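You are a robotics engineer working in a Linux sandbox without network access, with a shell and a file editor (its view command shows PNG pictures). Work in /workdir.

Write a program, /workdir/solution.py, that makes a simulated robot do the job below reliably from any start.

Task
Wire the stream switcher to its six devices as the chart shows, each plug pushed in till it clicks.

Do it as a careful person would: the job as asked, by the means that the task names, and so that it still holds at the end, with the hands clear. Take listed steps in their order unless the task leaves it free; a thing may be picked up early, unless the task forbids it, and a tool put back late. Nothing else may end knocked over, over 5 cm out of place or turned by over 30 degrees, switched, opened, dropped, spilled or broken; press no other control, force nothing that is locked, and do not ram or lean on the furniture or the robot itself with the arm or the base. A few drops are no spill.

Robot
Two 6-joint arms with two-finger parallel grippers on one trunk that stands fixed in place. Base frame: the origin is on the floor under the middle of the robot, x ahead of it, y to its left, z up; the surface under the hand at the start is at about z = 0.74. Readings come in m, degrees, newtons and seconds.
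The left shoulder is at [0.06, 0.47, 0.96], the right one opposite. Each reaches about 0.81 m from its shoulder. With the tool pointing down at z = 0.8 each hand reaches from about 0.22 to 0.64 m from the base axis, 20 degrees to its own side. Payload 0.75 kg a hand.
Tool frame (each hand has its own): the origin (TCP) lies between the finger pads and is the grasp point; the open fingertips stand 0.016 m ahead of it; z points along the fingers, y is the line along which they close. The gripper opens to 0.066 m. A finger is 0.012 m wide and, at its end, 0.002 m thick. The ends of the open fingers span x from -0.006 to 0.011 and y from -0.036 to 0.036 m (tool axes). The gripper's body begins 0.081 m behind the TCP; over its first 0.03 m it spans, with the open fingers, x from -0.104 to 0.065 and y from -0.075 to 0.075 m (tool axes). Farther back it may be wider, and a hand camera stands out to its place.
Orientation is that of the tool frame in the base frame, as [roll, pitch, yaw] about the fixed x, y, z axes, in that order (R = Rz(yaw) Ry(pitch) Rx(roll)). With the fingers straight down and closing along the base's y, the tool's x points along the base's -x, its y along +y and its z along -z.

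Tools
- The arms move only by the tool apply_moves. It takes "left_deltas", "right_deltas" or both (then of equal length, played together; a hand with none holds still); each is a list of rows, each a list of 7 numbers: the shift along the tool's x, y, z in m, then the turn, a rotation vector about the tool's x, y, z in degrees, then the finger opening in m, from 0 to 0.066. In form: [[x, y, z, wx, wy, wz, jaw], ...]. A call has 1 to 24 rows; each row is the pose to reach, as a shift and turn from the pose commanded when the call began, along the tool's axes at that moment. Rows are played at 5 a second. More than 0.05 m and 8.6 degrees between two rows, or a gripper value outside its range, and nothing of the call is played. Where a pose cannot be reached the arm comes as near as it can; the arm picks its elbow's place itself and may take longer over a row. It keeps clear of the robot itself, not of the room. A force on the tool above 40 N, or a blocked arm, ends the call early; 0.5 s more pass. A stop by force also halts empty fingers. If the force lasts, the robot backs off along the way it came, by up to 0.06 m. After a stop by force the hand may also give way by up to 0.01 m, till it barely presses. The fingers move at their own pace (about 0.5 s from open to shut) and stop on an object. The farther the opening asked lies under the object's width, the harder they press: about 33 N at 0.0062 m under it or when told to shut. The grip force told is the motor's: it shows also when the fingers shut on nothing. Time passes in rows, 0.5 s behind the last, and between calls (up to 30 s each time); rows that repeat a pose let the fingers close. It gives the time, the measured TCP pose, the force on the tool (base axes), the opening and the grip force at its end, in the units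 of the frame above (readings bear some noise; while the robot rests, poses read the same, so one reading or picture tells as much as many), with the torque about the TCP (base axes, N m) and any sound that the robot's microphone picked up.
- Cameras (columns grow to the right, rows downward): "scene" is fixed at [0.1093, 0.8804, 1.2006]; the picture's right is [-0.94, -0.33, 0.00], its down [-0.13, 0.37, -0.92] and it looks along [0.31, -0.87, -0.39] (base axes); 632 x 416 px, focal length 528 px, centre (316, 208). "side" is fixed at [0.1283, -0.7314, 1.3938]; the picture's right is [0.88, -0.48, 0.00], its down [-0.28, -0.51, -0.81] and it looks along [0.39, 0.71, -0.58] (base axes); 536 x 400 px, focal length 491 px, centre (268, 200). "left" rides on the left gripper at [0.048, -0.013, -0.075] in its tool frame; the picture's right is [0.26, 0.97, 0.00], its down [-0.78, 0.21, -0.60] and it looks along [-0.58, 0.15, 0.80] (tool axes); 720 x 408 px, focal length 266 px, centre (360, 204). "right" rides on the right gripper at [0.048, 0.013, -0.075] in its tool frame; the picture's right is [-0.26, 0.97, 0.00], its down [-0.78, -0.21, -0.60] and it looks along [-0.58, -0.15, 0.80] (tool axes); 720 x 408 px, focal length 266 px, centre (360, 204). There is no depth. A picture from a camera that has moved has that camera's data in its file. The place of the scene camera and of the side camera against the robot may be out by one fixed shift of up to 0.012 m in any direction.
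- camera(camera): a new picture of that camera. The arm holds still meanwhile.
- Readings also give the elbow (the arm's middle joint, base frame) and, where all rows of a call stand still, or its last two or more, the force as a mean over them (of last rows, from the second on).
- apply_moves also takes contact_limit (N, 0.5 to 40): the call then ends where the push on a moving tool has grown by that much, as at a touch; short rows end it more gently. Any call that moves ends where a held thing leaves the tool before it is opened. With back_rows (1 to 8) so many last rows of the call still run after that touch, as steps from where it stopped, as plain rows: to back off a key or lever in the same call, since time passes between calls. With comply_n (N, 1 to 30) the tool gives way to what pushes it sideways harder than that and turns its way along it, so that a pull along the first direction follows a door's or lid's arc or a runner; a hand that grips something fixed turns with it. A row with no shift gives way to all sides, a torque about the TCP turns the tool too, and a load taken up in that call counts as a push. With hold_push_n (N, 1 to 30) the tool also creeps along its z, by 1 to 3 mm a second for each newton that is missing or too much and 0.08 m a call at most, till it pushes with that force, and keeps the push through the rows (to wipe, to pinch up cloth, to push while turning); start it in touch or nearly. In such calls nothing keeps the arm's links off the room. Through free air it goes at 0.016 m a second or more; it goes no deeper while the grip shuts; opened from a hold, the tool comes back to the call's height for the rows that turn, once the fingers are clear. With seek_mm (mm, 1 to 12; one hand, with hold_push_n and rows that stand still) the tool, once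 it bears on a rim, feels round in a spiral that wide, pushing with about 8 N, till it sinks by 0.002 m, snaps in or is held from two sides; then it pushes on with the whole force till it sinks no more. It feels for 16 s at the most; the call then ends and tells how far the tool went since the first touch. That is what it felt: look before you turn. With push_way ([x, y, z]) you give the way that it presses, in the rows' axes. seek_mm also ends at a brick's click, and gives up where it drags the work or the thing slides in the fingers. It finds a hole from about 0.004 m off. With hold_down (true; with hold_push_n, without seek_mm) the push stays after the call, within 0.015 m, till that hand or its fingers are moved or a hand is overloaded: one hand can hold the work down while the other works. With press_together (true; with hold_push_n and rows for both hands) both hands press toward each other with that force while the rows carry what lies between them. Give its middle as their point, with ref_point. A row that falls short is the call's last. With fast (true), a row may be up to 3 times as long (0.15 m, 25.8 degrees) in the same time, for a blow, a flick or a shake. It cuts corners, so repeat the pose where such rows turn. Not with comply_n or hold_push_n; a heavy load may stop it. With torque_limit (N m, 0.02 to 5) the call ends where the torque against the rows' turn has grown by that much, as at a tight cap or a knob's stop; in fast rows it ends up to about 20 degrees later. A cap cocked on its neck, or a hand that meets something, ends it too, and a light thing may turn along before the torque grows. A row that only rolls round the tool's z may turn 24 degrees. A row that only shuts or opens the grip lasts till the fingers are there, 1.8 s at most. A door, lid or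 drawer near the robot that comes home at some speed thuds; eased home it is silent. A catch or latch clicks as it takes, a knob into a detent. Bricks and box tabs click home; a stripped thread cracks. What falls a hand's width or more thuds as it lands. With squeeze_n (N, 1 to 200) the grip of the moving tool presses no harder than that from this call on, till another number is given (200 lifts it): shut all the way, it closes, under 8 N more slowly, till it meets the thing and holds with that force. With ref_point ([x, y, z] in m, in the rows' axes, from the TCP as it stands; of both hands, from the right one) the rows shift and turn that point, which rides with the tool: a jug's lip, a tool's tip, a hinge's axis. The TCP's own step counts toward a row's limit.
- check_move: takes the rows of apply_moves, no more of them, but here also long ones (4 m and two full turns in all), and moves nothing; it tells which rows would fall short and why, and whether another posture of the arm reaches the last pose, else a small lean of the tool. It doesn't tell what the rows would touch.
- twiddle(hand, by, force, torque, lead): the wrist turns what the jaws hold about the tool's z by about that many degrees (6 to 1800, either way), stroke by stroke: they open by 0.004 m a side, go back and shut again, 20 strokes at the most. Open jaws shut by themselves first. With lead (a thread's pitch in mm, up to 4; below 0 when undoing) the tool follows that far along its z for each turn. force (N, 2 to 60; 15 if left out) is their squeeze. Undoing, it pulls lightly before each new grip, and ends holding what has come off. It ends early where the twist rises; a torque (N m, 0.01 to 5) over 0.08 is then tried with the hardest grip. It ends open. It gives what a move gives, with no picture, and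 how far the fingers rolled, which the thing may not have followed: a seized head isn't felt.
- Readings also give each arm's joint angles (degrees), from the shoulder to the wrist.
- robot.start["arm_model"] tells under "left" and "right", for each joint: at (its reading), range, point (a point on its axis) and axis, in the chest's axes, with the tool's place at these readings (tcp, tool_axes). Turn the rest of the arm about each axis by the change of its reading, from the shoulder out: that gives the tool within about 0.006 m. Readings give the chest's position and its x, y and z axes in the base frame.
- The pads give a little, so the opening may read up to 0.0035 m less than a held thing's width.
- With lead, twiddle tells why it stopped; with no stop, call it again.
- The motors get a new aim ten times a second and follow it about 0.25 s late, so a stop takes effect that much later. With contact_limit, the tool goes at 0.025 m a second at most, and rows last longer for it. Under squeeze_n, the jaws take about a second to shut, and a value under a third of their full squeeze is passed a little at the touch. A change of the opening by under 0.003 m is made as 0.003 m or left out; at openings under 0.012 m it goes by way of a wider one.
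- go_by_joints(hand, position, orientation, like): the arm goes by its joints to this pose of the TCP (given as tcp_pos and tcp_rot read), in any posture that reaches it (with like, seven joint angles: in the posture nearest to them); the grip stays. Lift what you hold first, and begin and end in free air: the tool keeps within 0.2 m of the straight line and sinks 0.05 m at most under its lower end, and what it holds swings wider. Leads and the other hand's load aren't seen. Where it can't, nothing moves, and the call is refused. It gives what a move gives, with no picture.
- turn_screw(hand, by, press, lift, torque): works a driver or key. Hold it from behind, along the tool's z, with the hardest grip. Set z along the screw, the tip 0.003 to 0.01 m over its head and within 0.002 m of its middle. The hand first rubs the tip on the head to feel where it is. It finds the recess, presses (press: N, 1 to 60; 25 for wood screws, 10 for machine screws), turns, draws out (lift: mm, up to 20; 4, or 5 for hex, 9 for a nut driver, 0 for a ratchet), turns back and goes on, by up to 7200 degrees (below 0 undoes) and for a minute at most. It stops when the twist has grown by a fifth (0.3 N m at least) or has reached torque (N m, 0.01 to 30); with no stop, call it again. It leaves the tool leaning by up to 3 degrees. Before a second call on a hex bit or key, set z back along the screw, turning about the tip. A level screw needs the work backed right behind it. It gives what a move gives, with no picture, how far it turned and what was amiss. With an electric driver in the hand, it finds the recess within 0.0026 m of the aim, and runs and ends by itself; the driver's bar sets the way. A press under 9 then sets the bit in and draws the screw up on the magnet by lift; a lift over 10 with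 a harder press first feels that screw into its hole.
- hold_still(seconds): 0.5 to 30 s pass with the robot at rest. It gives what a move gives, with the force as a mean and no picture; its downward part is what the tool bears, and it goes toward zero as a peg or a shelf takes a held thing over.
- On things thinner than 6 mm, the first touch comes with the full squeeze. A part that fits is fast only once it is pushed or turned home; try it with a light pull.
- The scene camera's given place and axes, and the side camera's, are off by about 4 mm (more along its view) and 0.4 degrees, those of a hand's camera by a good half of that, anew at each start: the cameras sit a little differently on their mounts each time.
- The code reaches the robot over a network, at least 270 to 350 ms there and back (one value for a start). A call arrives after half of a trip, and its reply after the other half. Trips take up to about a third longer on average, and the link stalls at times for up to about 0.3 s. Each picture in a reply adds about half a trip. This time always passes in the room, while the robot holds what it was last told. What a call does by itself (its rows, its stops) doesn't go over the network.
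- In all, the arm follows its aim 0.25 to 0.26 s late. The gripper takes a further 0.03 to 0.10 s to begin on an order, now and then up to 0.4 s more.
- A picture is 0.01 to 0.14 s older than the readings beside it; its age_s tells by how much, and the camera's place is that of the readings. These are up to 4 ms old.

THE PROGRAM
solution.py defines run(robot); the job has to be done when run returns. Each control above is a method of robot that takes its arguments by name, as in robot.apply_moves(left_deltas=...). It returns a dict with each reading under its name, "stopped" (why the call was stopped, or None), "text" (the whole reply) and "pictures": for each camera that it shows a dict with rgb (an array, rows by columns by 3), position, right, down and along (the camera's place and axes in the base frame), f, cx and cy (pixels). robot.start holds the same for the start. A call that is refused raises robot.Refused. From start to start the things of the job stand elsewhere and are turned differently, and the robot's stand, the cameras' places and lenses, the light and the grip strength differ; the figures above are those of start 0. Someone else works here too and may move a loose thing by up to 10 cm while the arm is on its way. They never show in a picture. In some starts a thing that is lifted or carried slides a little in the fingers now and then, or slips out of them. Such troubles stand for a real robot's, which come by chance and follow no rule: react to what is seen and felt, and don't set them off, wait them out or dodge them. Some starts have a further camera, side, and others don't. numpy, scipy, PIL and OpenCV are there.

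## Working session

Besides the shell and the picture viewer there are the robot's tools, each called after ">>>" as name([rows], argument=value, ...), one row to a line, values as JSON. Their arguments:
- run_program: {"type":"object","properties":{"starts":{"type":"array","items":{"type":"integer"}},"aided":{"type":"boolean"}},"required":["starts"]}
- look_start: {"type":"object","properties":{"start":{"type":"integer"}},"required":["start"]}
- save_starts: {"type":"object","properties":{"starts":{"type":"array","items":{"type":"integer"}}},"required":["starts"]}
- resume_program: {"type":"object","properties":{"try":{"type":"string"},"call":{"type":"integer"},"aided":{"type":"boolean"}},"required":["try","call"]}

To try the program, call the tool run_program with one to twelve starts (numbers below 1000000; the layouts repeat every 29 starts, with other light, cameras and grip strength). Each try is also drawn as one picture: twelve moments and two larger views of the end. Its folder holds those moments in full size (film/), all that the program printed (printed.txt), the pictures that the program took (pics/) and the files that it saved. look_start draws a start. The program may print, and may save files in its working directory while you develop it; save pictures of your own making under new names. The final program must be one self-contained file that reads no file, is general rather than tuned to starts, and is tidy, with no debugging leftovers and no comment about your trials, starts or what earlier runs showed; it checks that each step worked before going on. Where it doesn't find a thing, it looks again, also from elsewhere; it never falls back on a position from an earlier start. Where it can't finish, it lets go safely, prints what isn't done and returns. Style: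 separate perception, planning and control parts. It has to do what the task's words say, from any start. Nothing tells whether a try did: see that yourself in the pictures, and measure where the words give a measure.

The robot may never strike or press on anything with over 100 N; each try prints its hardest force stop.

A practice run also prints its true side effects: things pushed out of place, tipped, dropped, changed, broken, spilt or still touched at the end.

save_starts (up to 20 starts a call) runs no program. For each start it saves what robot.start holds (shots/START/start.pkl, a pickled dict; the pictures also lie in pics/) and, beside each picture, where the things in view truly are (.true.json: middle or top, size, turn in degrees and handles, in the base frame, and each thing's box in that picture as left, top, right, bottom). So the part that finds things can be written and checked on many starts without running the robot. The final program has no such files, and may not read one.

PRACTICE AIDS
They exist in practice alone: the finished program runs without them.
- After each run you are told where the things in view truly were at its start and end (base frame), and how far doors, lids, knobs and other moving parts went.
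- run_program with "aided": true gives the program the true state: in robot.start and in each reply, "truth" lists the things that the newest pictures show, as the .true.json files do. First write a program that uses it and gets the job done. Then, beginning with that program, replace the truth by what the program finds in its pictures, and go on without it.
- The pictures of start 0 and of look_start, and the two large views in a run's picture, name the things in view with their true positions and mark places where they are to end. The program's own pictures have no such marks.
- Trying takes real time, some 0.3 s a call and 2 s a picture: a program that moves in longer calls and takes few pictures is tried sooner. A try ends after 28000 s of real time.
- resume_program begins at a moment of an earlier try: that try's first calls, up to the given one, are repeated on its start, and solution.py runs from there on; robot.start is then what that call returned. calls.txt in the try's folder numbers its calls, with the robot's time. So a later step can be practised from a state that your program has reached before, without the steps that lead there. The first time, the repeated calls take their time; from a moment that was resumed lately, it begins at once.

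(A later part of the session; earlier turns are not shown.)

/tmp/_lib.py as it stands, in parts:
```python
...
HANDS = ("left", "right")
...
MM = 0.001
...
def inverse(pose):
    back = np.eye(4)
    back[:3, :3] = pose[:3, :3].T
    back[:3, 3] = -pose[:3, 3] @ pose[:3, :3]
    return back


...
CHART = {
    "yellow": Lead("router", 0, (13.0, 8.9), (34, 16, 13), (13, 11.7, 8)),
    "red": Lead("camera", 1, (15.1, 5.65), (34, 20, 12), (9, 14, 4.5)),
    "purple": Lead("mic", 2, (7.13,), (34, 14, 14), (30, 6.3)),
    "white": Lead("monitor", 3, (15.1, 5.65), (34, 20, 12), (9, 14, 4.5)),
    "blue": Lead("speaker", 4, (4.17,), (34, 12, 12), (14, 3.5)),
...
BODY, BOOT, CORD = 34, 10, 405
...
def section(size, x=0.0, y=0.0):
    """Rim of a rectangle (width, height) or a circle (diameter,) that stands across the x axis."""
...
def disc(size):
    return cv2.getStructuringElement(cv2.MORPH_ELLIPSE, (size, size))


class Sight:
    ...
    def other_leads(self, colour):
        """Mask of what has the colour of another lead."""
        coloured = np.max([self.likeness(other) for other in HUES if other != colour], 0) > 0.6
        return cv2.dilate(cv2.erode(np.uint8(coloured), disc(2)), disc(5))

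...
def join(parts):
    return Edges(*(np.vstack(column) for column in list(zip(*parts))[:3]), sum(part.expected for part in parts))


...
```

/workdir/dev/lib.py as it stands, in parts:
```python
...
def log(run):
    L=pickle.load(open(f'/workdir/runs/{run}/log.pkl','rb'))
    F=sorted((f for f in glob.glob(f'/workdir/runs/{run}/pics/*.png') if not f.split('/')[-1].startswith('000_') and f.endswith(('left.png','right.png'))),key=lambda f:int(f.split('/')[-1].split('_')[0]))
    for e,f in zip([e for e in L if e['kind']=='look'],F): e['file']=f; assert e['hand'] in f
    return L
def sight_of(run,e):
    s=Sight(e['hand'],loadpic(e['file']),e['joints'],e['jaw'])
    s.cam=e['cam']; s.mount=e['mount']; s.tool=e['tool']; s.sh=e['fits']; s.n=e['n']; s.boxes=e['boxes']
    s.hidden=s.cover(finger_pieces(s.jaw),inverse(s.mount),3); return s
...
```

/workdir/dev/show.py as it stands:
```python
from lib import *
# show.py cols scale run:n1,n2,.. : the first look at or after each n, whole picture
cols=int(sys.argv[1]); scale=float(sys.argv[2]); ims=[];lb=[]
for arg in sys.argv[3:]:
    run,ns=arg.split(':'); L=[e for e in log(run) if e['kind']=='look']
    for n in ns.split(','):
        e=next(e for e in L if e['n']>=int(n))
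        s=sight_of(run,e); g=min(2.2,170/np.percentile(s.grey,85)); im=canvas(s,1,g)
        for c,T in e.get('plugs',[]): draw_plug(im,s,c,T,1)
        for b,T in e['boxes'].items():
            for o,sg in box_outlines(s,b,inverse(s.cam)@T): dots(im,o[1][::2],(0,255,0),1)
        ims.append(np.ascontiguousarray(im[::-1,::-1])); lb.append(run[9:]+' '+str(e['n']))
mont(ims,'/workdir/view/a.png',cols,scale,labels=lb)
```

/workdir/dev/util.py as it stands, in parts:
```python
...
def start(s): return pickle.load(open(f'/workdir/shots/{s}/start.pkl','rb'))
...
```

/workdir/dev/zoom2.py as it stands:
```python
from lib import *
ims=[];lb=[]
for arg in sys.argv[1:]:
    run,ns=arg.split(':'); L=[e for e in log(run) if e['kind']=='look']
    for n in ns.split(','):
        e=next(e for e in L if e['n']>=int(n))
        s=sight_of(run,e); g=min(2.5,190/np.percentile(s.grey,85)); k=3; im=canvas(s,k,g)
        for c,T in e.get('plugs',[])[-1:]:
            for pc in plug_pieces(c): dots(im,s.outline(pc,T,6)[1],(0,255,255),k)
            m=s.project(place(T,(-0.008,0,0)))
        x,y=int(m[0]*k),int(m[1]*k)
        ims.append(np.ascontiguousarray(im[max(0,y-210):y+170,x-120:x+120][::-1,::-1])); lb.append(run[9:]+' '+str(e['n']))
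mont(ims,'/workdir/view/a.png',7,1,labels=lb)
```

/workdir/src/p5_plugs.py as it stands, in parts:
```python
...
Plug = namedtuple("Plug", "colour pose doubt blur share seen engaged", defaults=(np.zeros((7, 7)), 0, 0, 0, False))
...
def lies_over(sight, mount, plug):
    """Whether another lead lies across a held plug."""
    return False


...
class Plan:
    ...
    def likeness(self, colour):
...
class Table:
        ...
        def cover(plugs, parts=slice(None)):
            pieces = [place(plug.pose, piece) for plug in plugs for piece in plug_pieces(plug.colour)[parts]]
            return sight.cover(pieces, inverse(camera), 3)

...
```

```bash
cd /workdir; grep -h "^  #" runs/015_*/dbg.txt | grep -o "\['.*" | sed -E 's/[-0-9.]+/N/g' | cut -c1-170 | sort | uniq -c | sort -rn | head -20; grep -h -o "STOP.*" runs/015_*/dbg.txt | sed -E 's/[-0-9.]+/N/g' | cut -c1-110 | sort | uniq -c | sort -rn | head; awk '/^== #216/,/^== #2[4-9][0-9]/' runs/015_start4/dbg.txt | cut -c1-330 | sed -n 14,42p; cat dev/c.py
```

```text
     75 ['heard: snap']
      5 ['left hand out of reach, approached as far as the arm can: row N (row N: joint N at its end (N is at the shoulder); short by N m and N degrees)']
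      3 ['left hand out of reach, approached as far as the arm can: row N (row N: joint N, N at its end (N is at the shoulder); short by N m and N degrees)']
      2 ['right hand out of reach, approached as far as the arm can: row N (row N: joint N at its end (N is at the shoulder); short by N m and N degrees)']
      1 ['heard: thud, thud']
      1 ['heard: pop']
     16 STOP N (right hand): the arm was blocked; the commanded pose is now the measured one 
     10 STOP N (left hand): the force on the tool passed its limit at N N (the readings are from after the stop); the 
      4 STOP N (right hand): the force on the tool passed its limit at N N (the readings are from after the stop); the
      3 STOP N (left hand): the arm was blocked; the commanded pose is now the measured one 
      1 STOP N (right hand): the held thing left the tool; the commanded pose is now the measured one 
      1 STOP N (left hand): the held thing left the tool; the commanded pose is now the measured one 
!! #225 lies over
  #226 t302 la [431.8 407.7 786.4] F[6.4, -1.1, -5.9] w12.9  
  look 227 {'swi': 1.0, 'cam': 1.0, 'mon': 0.71}  held [-9.6  0.2 23.1][ 179.9  -35.4 -179.6] s0.91 b0.36
  #228 t305 la [442.8 329.6 814.1] F[-5.0, 3.4, 2.4] w12.9  ['left hand out of reach, approached as far as the arm can: row 7 (row 7: joint 6 at its end (1 is at the shoulder); short by 0.013 m and 1.0 degrees)']
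  look 229 {'swi': 1.0, 'rou': 1.0, 'cam': 1.0, 'mon': 0.3}  held [-9.8  0.  23.1][ 179.3  -35.  -179.2] s1.00 b0.30
  #230 t306 la [446.9 336.4 799.8] F[-5.7, 0.1, 3.3] w12.9  
  look 231 {'swi': 1.0} [550.9  28.    0. ] held [-9.8  0.1 23.1][ 179.5  -35.  -179.5] s0.93 b0.29
  #232 t309 la [467.6 321.5 783. ] F[-5.9, 2.6, 2.6] w12.9  
  look 233 {'swi': 1.0} [550.8  28.   -0. ] held [-9.7  0.1 23.1][ 179.6  -35.4 -179.4] s0.98 b0.35
  #234 t311 la [467.8 321.7 783. ] F[-4.9, 2.9, 2.7] w12.9  ['left hand out of reach, approached as far as the arm can: row 1 (row 1: joint 6 at its end (1 is at the shoulder); short by 0.008 m and 1.0 degrees)']
  #235 t313 la [434.6 328.7 773.7] F[5.0, -1.7, -5.1] w12.9  ['left hand out of reach, approached as far as the arm can: row 6 (row 6: joint 4, 6 at its end (1 is at the shoulder); short by 0.003 m and 0.0 degrees)']
  #236 t314 la [431.9 328.8 773.5] F[7.3, -1.7, -4.1] w12.9  ['left hand out of reach, approached as far as the arm can: row 1 (row 1: joint 4, 6 at its end (1 is at the shoulder); short by 0.005 m and 0.0 degrees)']
  #237 t315 la [420.5 330.8 773.7] F[6.4, -0.9, -1.8] w12.9  ['left hand out of reach, approached as far as the arm can: row 3 (row 3: joint 4, 6 at its end (1 is at the shoulder); short by 0.005 m and 0.0 degrees)']
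!! #237 something holds the plug off its socket
  #238 t321 la [678.7 665.4 831.7] F[14.7, 8.6, -3.5] w12.9  
  #239 t322 la [689.3 672.5 829.5] F[15.9, 8.7, -4.7] w12.9  
  #240 t324 la [690.8 676.6 803.4] F[-10.7, -5.3, 3.7] w12.9  
  #241 t325 la [690.7 672.7 804.5] F[4.7, 2.7, 0.6] w12.9  
  #242 t326 la [690.  672.3 803.4] F[6.4, 3.2, 0.0] w12.9  
  #243 t327 la [689.9 672.  803.3] F[1.1, -0.5, 1.2] w24.8  
  #244 t329 la [664.3 683.  819.1] F[14.1, 7.1, -4.1] w24.8  ['heard: thud, thud']
  #245 t330 la [623.6 702.9 887.8] F[11.4, 7.3, -3.5] w66.1  
  map y(461,240,-5) y(466,311,-3) r(463,-99,-10) r(497,-40,-2) p(507,451,-27) p(450,353,0) b(448,-376,-4) b(454,-306,-5) g(503,-262,-19) g(527,-196,-19) | purple yrgb
  #246 t333 lg [429.8 460.2 901.2] F[8.2, 0.8, -1.3] w66.1  
  look 247 {'rou': 1.0}  
  map y(461,322,-1)* y(461,241,-4)* r(463,-99,-10) r(497,-40,-2) b(448,-376,-4) b(454,-306,-5) g(503,-262,-19) g(527,-196,-19) | yellow rpgb
== #247 switcher y(461,241,-4) z747 s1.00 l lean31 back18 gap7 pull0 
from lib import *
run=sys.argv[1]; a,b=int(sys.argv[2]),int(sys.argv[3])
L=pickle.load(open(f'/workdir/runs/{run}/log.pkl','rb'))
for e in L:
    if e['kind']=='call' and a<=e['n']<=b:
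        r=e['reply']; h=e['args'].get('hand') or ('left' if 'left_deltas' in e['args'] else 'right')
        rows=e['args'].get(h+'_deltas')
        print(e['n'],h,r[h+'_joint angles'],r[h+'_tcp_pos'],r[h+'_tcp_rot'],'aim',(e['aim'][h][:3,3]*1e3).round(0),len(rows) if rows else '', np.round(rows[-1],3) if rows else '')
        ex=[l for l in r['text'].split('\n') if 'reach' in l or 'allow' in l or 'stopped' in l]
        if len(sys.argv)>4: print('     ',ex)
```

```bash
cd /workdir/dev; python3 show.py 2 1.2 015_start0:485,488,493,495,499,501
```

```text
(no output)
```

View /workdir/view/a.png

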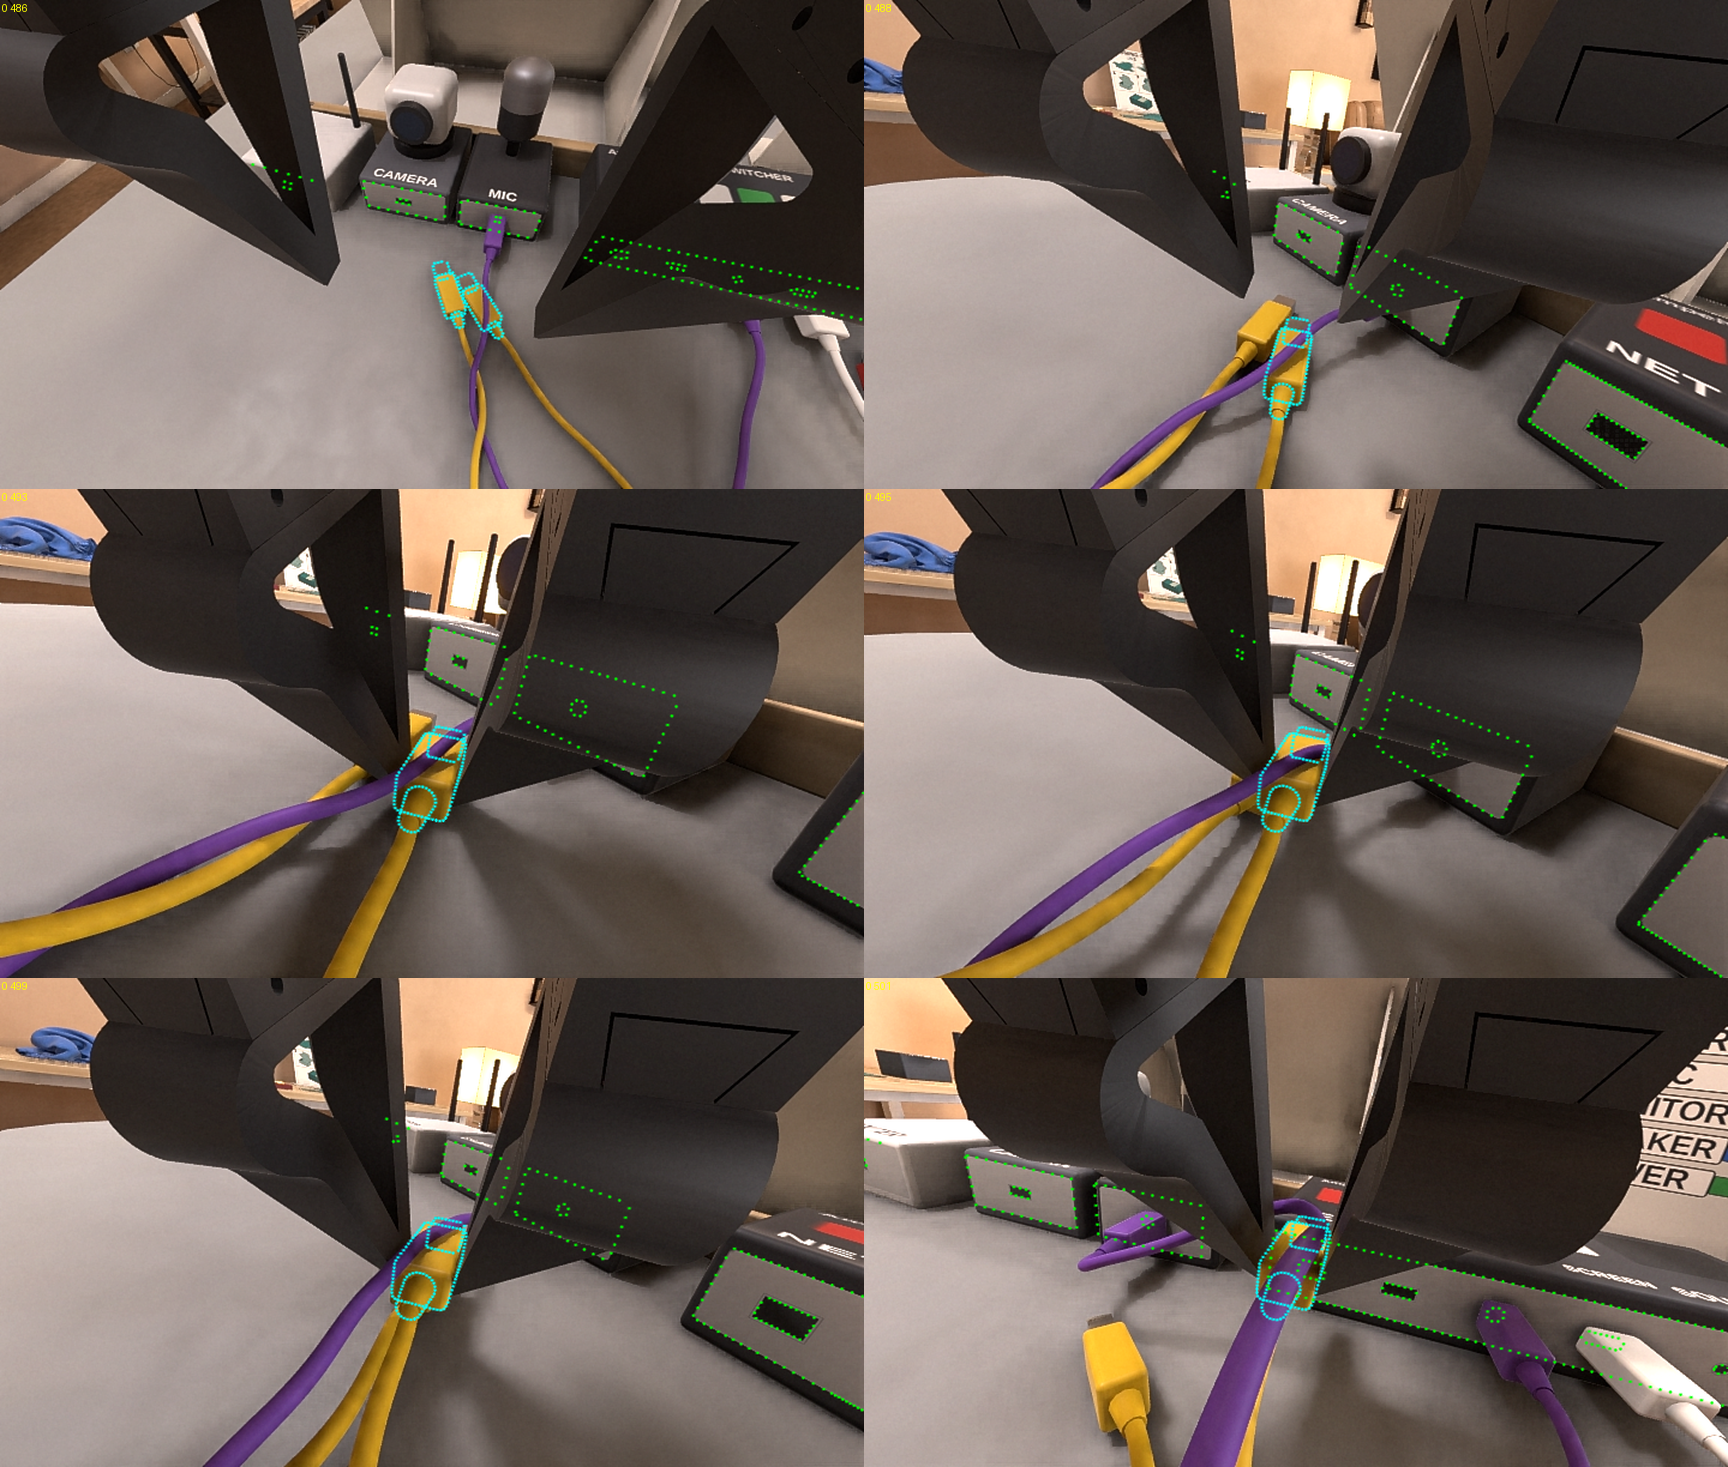

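```bash
cd /workdir/dev; python3 zoom2.py 015_start17:815,860,921,1568 015_start20:66,308,546,798 015_start9:109 015_start27:512,645 015_start4:225,377,484,527 015_start13:103,207,1253 015_start0:564,594,759; grep -n "def lies_over" -A16 ../old/src_015/p5_plugs.py
```

```text
104:def lies_over(sight, mount, plug):
105-    """Whether another lead lies across a held plug."""
106-    body, _, tip = (sight.cover([piece], inverse(mount) @ plug.pose, 0) for piece in plug_pieces(plug.colour))
107-    body, tip = cv2.erode(body, disc(9)), cv2.erode(tip, disc(3))
108-    foreign = body & (sight.likeness(plug.colour) < 0.2) | tip & cv2.erode(sight.other_leads(plug.colour), disc(5))
109-    foreign = cv2.morphologyEx(np.uint8(foreign & ~sight.hidden & 1), cv2.MORPH_OPEN, disc(5))
110-    return foreign.sum() > 90
111-
112-
113-def seat_of(survey, sight, box, colour):
114-    """The plug in a socket as a picture shows it, or None; and whether the socket is seen to be open."""
115-    camera, socket = survey.camera(sight), survey.socket(box, colour)
116-    fits = [fit_plug(sight, camera, Plug(colour, socket @ frame((-gap, 0, 0))), IN_SOCKET, (5, 3, 2))
117-            for gap in np.arange(0, tip_length(colour), 4 * MM)]
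118-    plug = max(fits, key=merit)
119-    pose = inverse(camera) @ socket
120-    hole = sight.edges(sight.grey, sight.outline(section(CHART[colour].socket, -0.3), pose, 1.5), sight.hidden, 2, -1)
```

View /workdir/view/a.png

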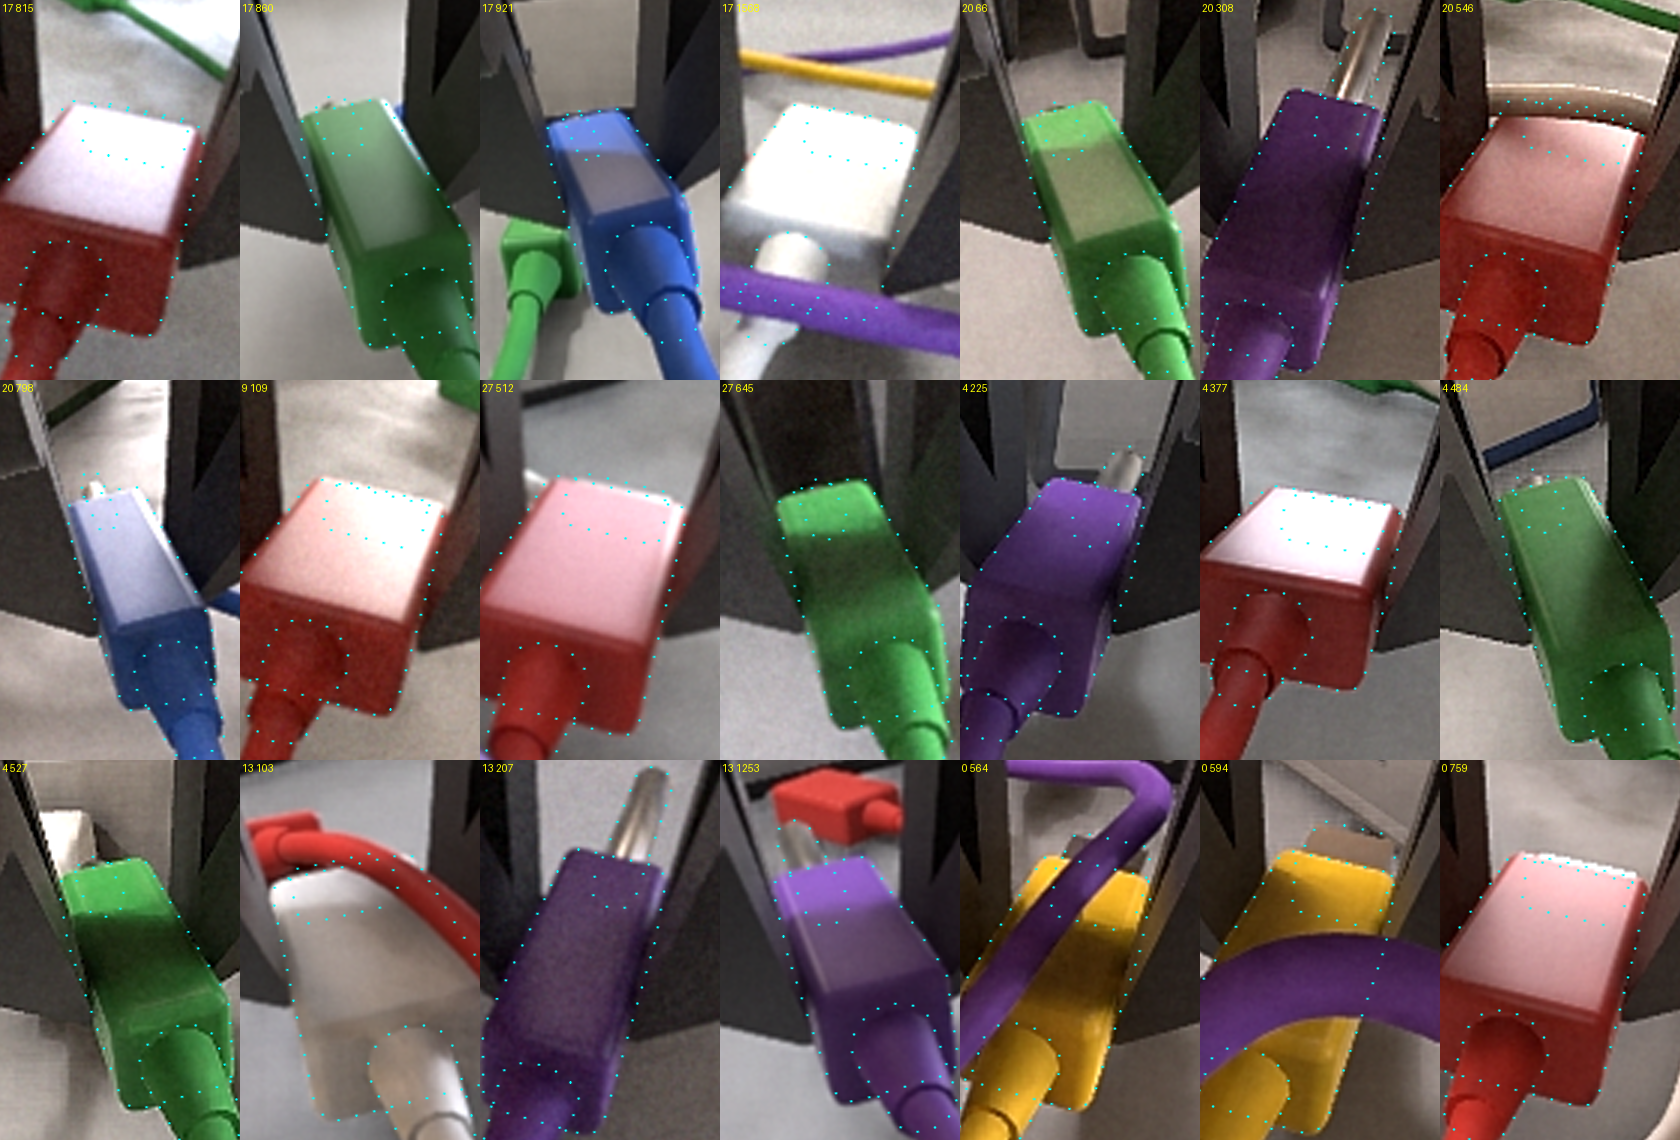

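```bash
cd /workdir; python3 - <<'E'
import re
p='src/p5_plugs.py'; s=open(p).read()
s=s.replace('''    """Whether another lead lies across a held plug."""
    return False
''','''    """Whether another lead lies on a held plug between the fingers or before them; glare looks like a white one."""
    _, width, height = CHART[plug.colour].body
    top = np.vstack([section((width - 2, 0), x) for x in (-1, -18)]) + [0, 0, height * MM / 2]
    top, rear = (sight.cover([face], inverse(mount) @ plug.pose, 0) > sight.hidden
                 for face in (top, section((width - 4, height - 4), -BODY)))
    coloured = cv2.erode(sight.other_leads(plug.colour), disc(7))
    pale = (sight.likeness("white") > 0.5) & (plug.colour != "white")
    return coloured[top].sum() > 20 or min(pale[top].sum(), pale[rear].sum()) > 40
''')
open(p,'w').write(s)
E
cat > dev/lo.py <<'E'
from lib import *
for run in sys.argv[1:]:
    L=[e for e in log(run) if e['kind']=='look']; out=[]; n=0
    for i,e in enumerate(L):
        if 'held' in e and not e['args'] and ('grasp' in L[i-1] or 'grasp' in L[i-2]):
            s=sight_of(run,e); p=Plug(*e['held']); n+=1
            if lies_over(s,s.mount,p): out.append(f"{e['n']}{p.colour[0]}")
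    print(run,n,' '.join(out),flush=True)
E
cd dev; python3 lo.py 015_start0 015_start4 015_start9 015_start13 015_start17 015_start20 015_start27 014_start0 014_start17
```

```text
015_start0 74 57r 495y 497y 564y 566y 596y
015_start4 30 
015_start9 38 
015_start13 88 103w 105w
015_start17 106 
015_start20 30 
015_start27 34 Traceback (most recent call last):
  File "/workdir/dev/lo.py", line 5, in <module>
    if 'held' in e and not e['args'] and ('grasp' in L[i-1] or 'grasp' in L[i-2]):
                           ~^^^^^^^^
KeyError: 'args'
```

```bash
cd /workdir/dev; cat t23.py; python3 - <<'E'
from lib import *
st=start(0)
for h in HANDS: print(st['arm_model'][h]['range'])
E
python3 c.py 015_start4 220 238
```

```text
from lib import *
# offline check of planning on logged scans
for run in sys.argv[1:]:
    L=[e for e in log(run) if e['kind']=='look' and e.get('scan')]
    S,e=state_at(run,41); T=Table(S); t=time.time()
    for e in [e for e in L if e['n']<42]:
        s=sight_of(run,e); S.camera=lambda sight,state=None: sight.cam; T.update(s)
    print(run,time.time()-t,S.part('switcher'))
    P=lambda p: f"{p.colour[0]}({p.pose[0,3]*1e3:.0f},{p.pose[1,3]*1e3:.0f},{np.degrees(heading_of(p.pose)):.0f})"
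    print(' '.join(P(p) for p in T.plugs()))
    order=lead_order(T,list(CHART)); print(order)
    for k,c in enumerate(order):
        paths=[cord_path(S,x) for x in order[k:]]
        for p in T.plugs():
            if p.colour in order[k+1:] and is_endangered(paths[0],p):
                t=time.time(); st=Handling(T,p).aside(paths[:order.index(p.colour)-k]); print('  ',c,'endangers',P(p),st and (st.grip.hand,round(st.grip.lean/DEG),P(st.spot)),round(time.time()-t,1))
        p,b=moves_of(T,c)[0]; t=time.time(); st=Handling(T,p).to_socket(b); print(c,P(p),b,st and (st.grip.hand,round(st.grip.lean/DEG),st.grip.back,st.box,st.spot and P(st.spot)),round(time.time()-t,1))
[[-175.0, 175.0], [-104.0, 70.0], [0.0, 0.0], [2.0, 178.0], [-175.0, 175.0], [-105.0, 126.0], [-175.0, 175.0]]
[[-175.0, 175.0], [-104.0, 70.0], [0.0, 0.0], [2.0, 178.0], [-175.0, 175.0], [-105.0, 126.0], [-175.0, 175.0]]
221 left [4.1, 25.7, 0.0, 132.8, 126.6, 16.9, -150.7] [0.4516, 0.3955, 0.7599] [178.5, 34.2, 148.8] aim [450. 398. 781.] 2 [ 0.001 -0.001  0.02   0.208 -0.113  0.65   0.028]
222 left [4.2, 25.8, 0.0, 132.7, 127.1, 16.8, -151.1] [0.4519, 0.3947, 0.7595] [178.4, 34.2, 148.7] aim [459. 392. 765.] 1 [0. 0. 0. 0. 0. 0. 0.]
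224 left [4.3, 20.9, 0.0, 133.0, 113.5, 14.4, -137.0] [0.4531, 0.395, 0.7846] [178.2, 34.3, 148.6] aim [459. 392. 765.] 5 [-0.015  0.002 -0.027 -0.669 -0.272 -0.564  0.   ]
226 left [2.3, 18.6, 0.0, 138.3, 120.0, 16.9, -145.7] [0.4297, 0.4048, 0.7854] [178.3, 34.7, 148.5] aim [456. 394. 795.] 8 [ 0.021 -0.001 -0.014  0.042  0.089 -0.039  0.   ]
228 left [20.2, 15.4, 0.0, 134.0, 171.5, 5.3, -175.2] [0.4407, 0.3269, 0.8133] [178.2, 35.8, 155.3] aim [434. 406. 794.] 21 [ -0.202  -0.296   0.097 -15.382  -1.108 -24.012   0.   ]
230 left [18.5, 18.2, 0.0, 133.7, 164.6, 7.4, -170.2] [0.4436, 0.3347, 0.7988] [178.2, 35.3, 154.9] aim [476.  38. 823.] 1 [ 0.009  0.013  0.011 -0.234  0.39   0.171  0.   ]
232 left [20.0, 23.8, 0.0, 128.2, 172.2, 7.4, -176.1] [0.4645, 0.3194, 0.7822] [178.3, 35.3, 155.4] aim [476.  51. 808.] 8 [-0.011 -0.008  0.029 -0.125 -0.027 -0.156  0.   ]
234 left [20.0, 23.8, 0.0, 128.2, 172.2, 7.4, -176.1] [0.4647, 0.3194, 0.7823] [178.3, 35.3, 155.4] aim [502.  42. 791.] 21 [ 0.056 -0.105 -0.034 -1.221  3.722 -7.296  0.   ]
235 left [20.5, 22.2, 0.0, 133.5, 171.5, 8.0, -174.0] [0.4315, 0.3266, 0.773] [179.6, 32.2, 156.6] aim [434. -61. 785.] 10 [ 0.039 -0.015 -0.018  0.822  3.647 -0.976  0.   ]
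236 left [20.7, 21.9, 0.0, 134.0, 172.2, 8.1, -174.3] [0.4288, 0.3268, 0.7728] [179.9, 32.1, 157.0] aim [392. -80. 779.] 7 [ 0.024 -0.007 -0.011 -0.906  2.556 -0.41   0.   ]
237 left [21.1, 20.9, 0.0, 136.4, 174.5, 9.3, -176.2] [0.4174, 0.3287, 0.7729] [179.9, 32.0, 157.0] aim [367. -90. 778.] 6 [ 0.011 -0.004 -0.006  0.274  0.718  0.105  0.   ]
238 left [-28.0, 60.5, 0.0, 44.3, 42.3, 62.3, -88.4] [0.6783, 0.6637, 0.8299] [173.3, 40.9, 133.2] aim [354. -95. 778.] 24 [ -0.135   0.417  -0.007   5.618 -10.626  18.62    0.   ]
```

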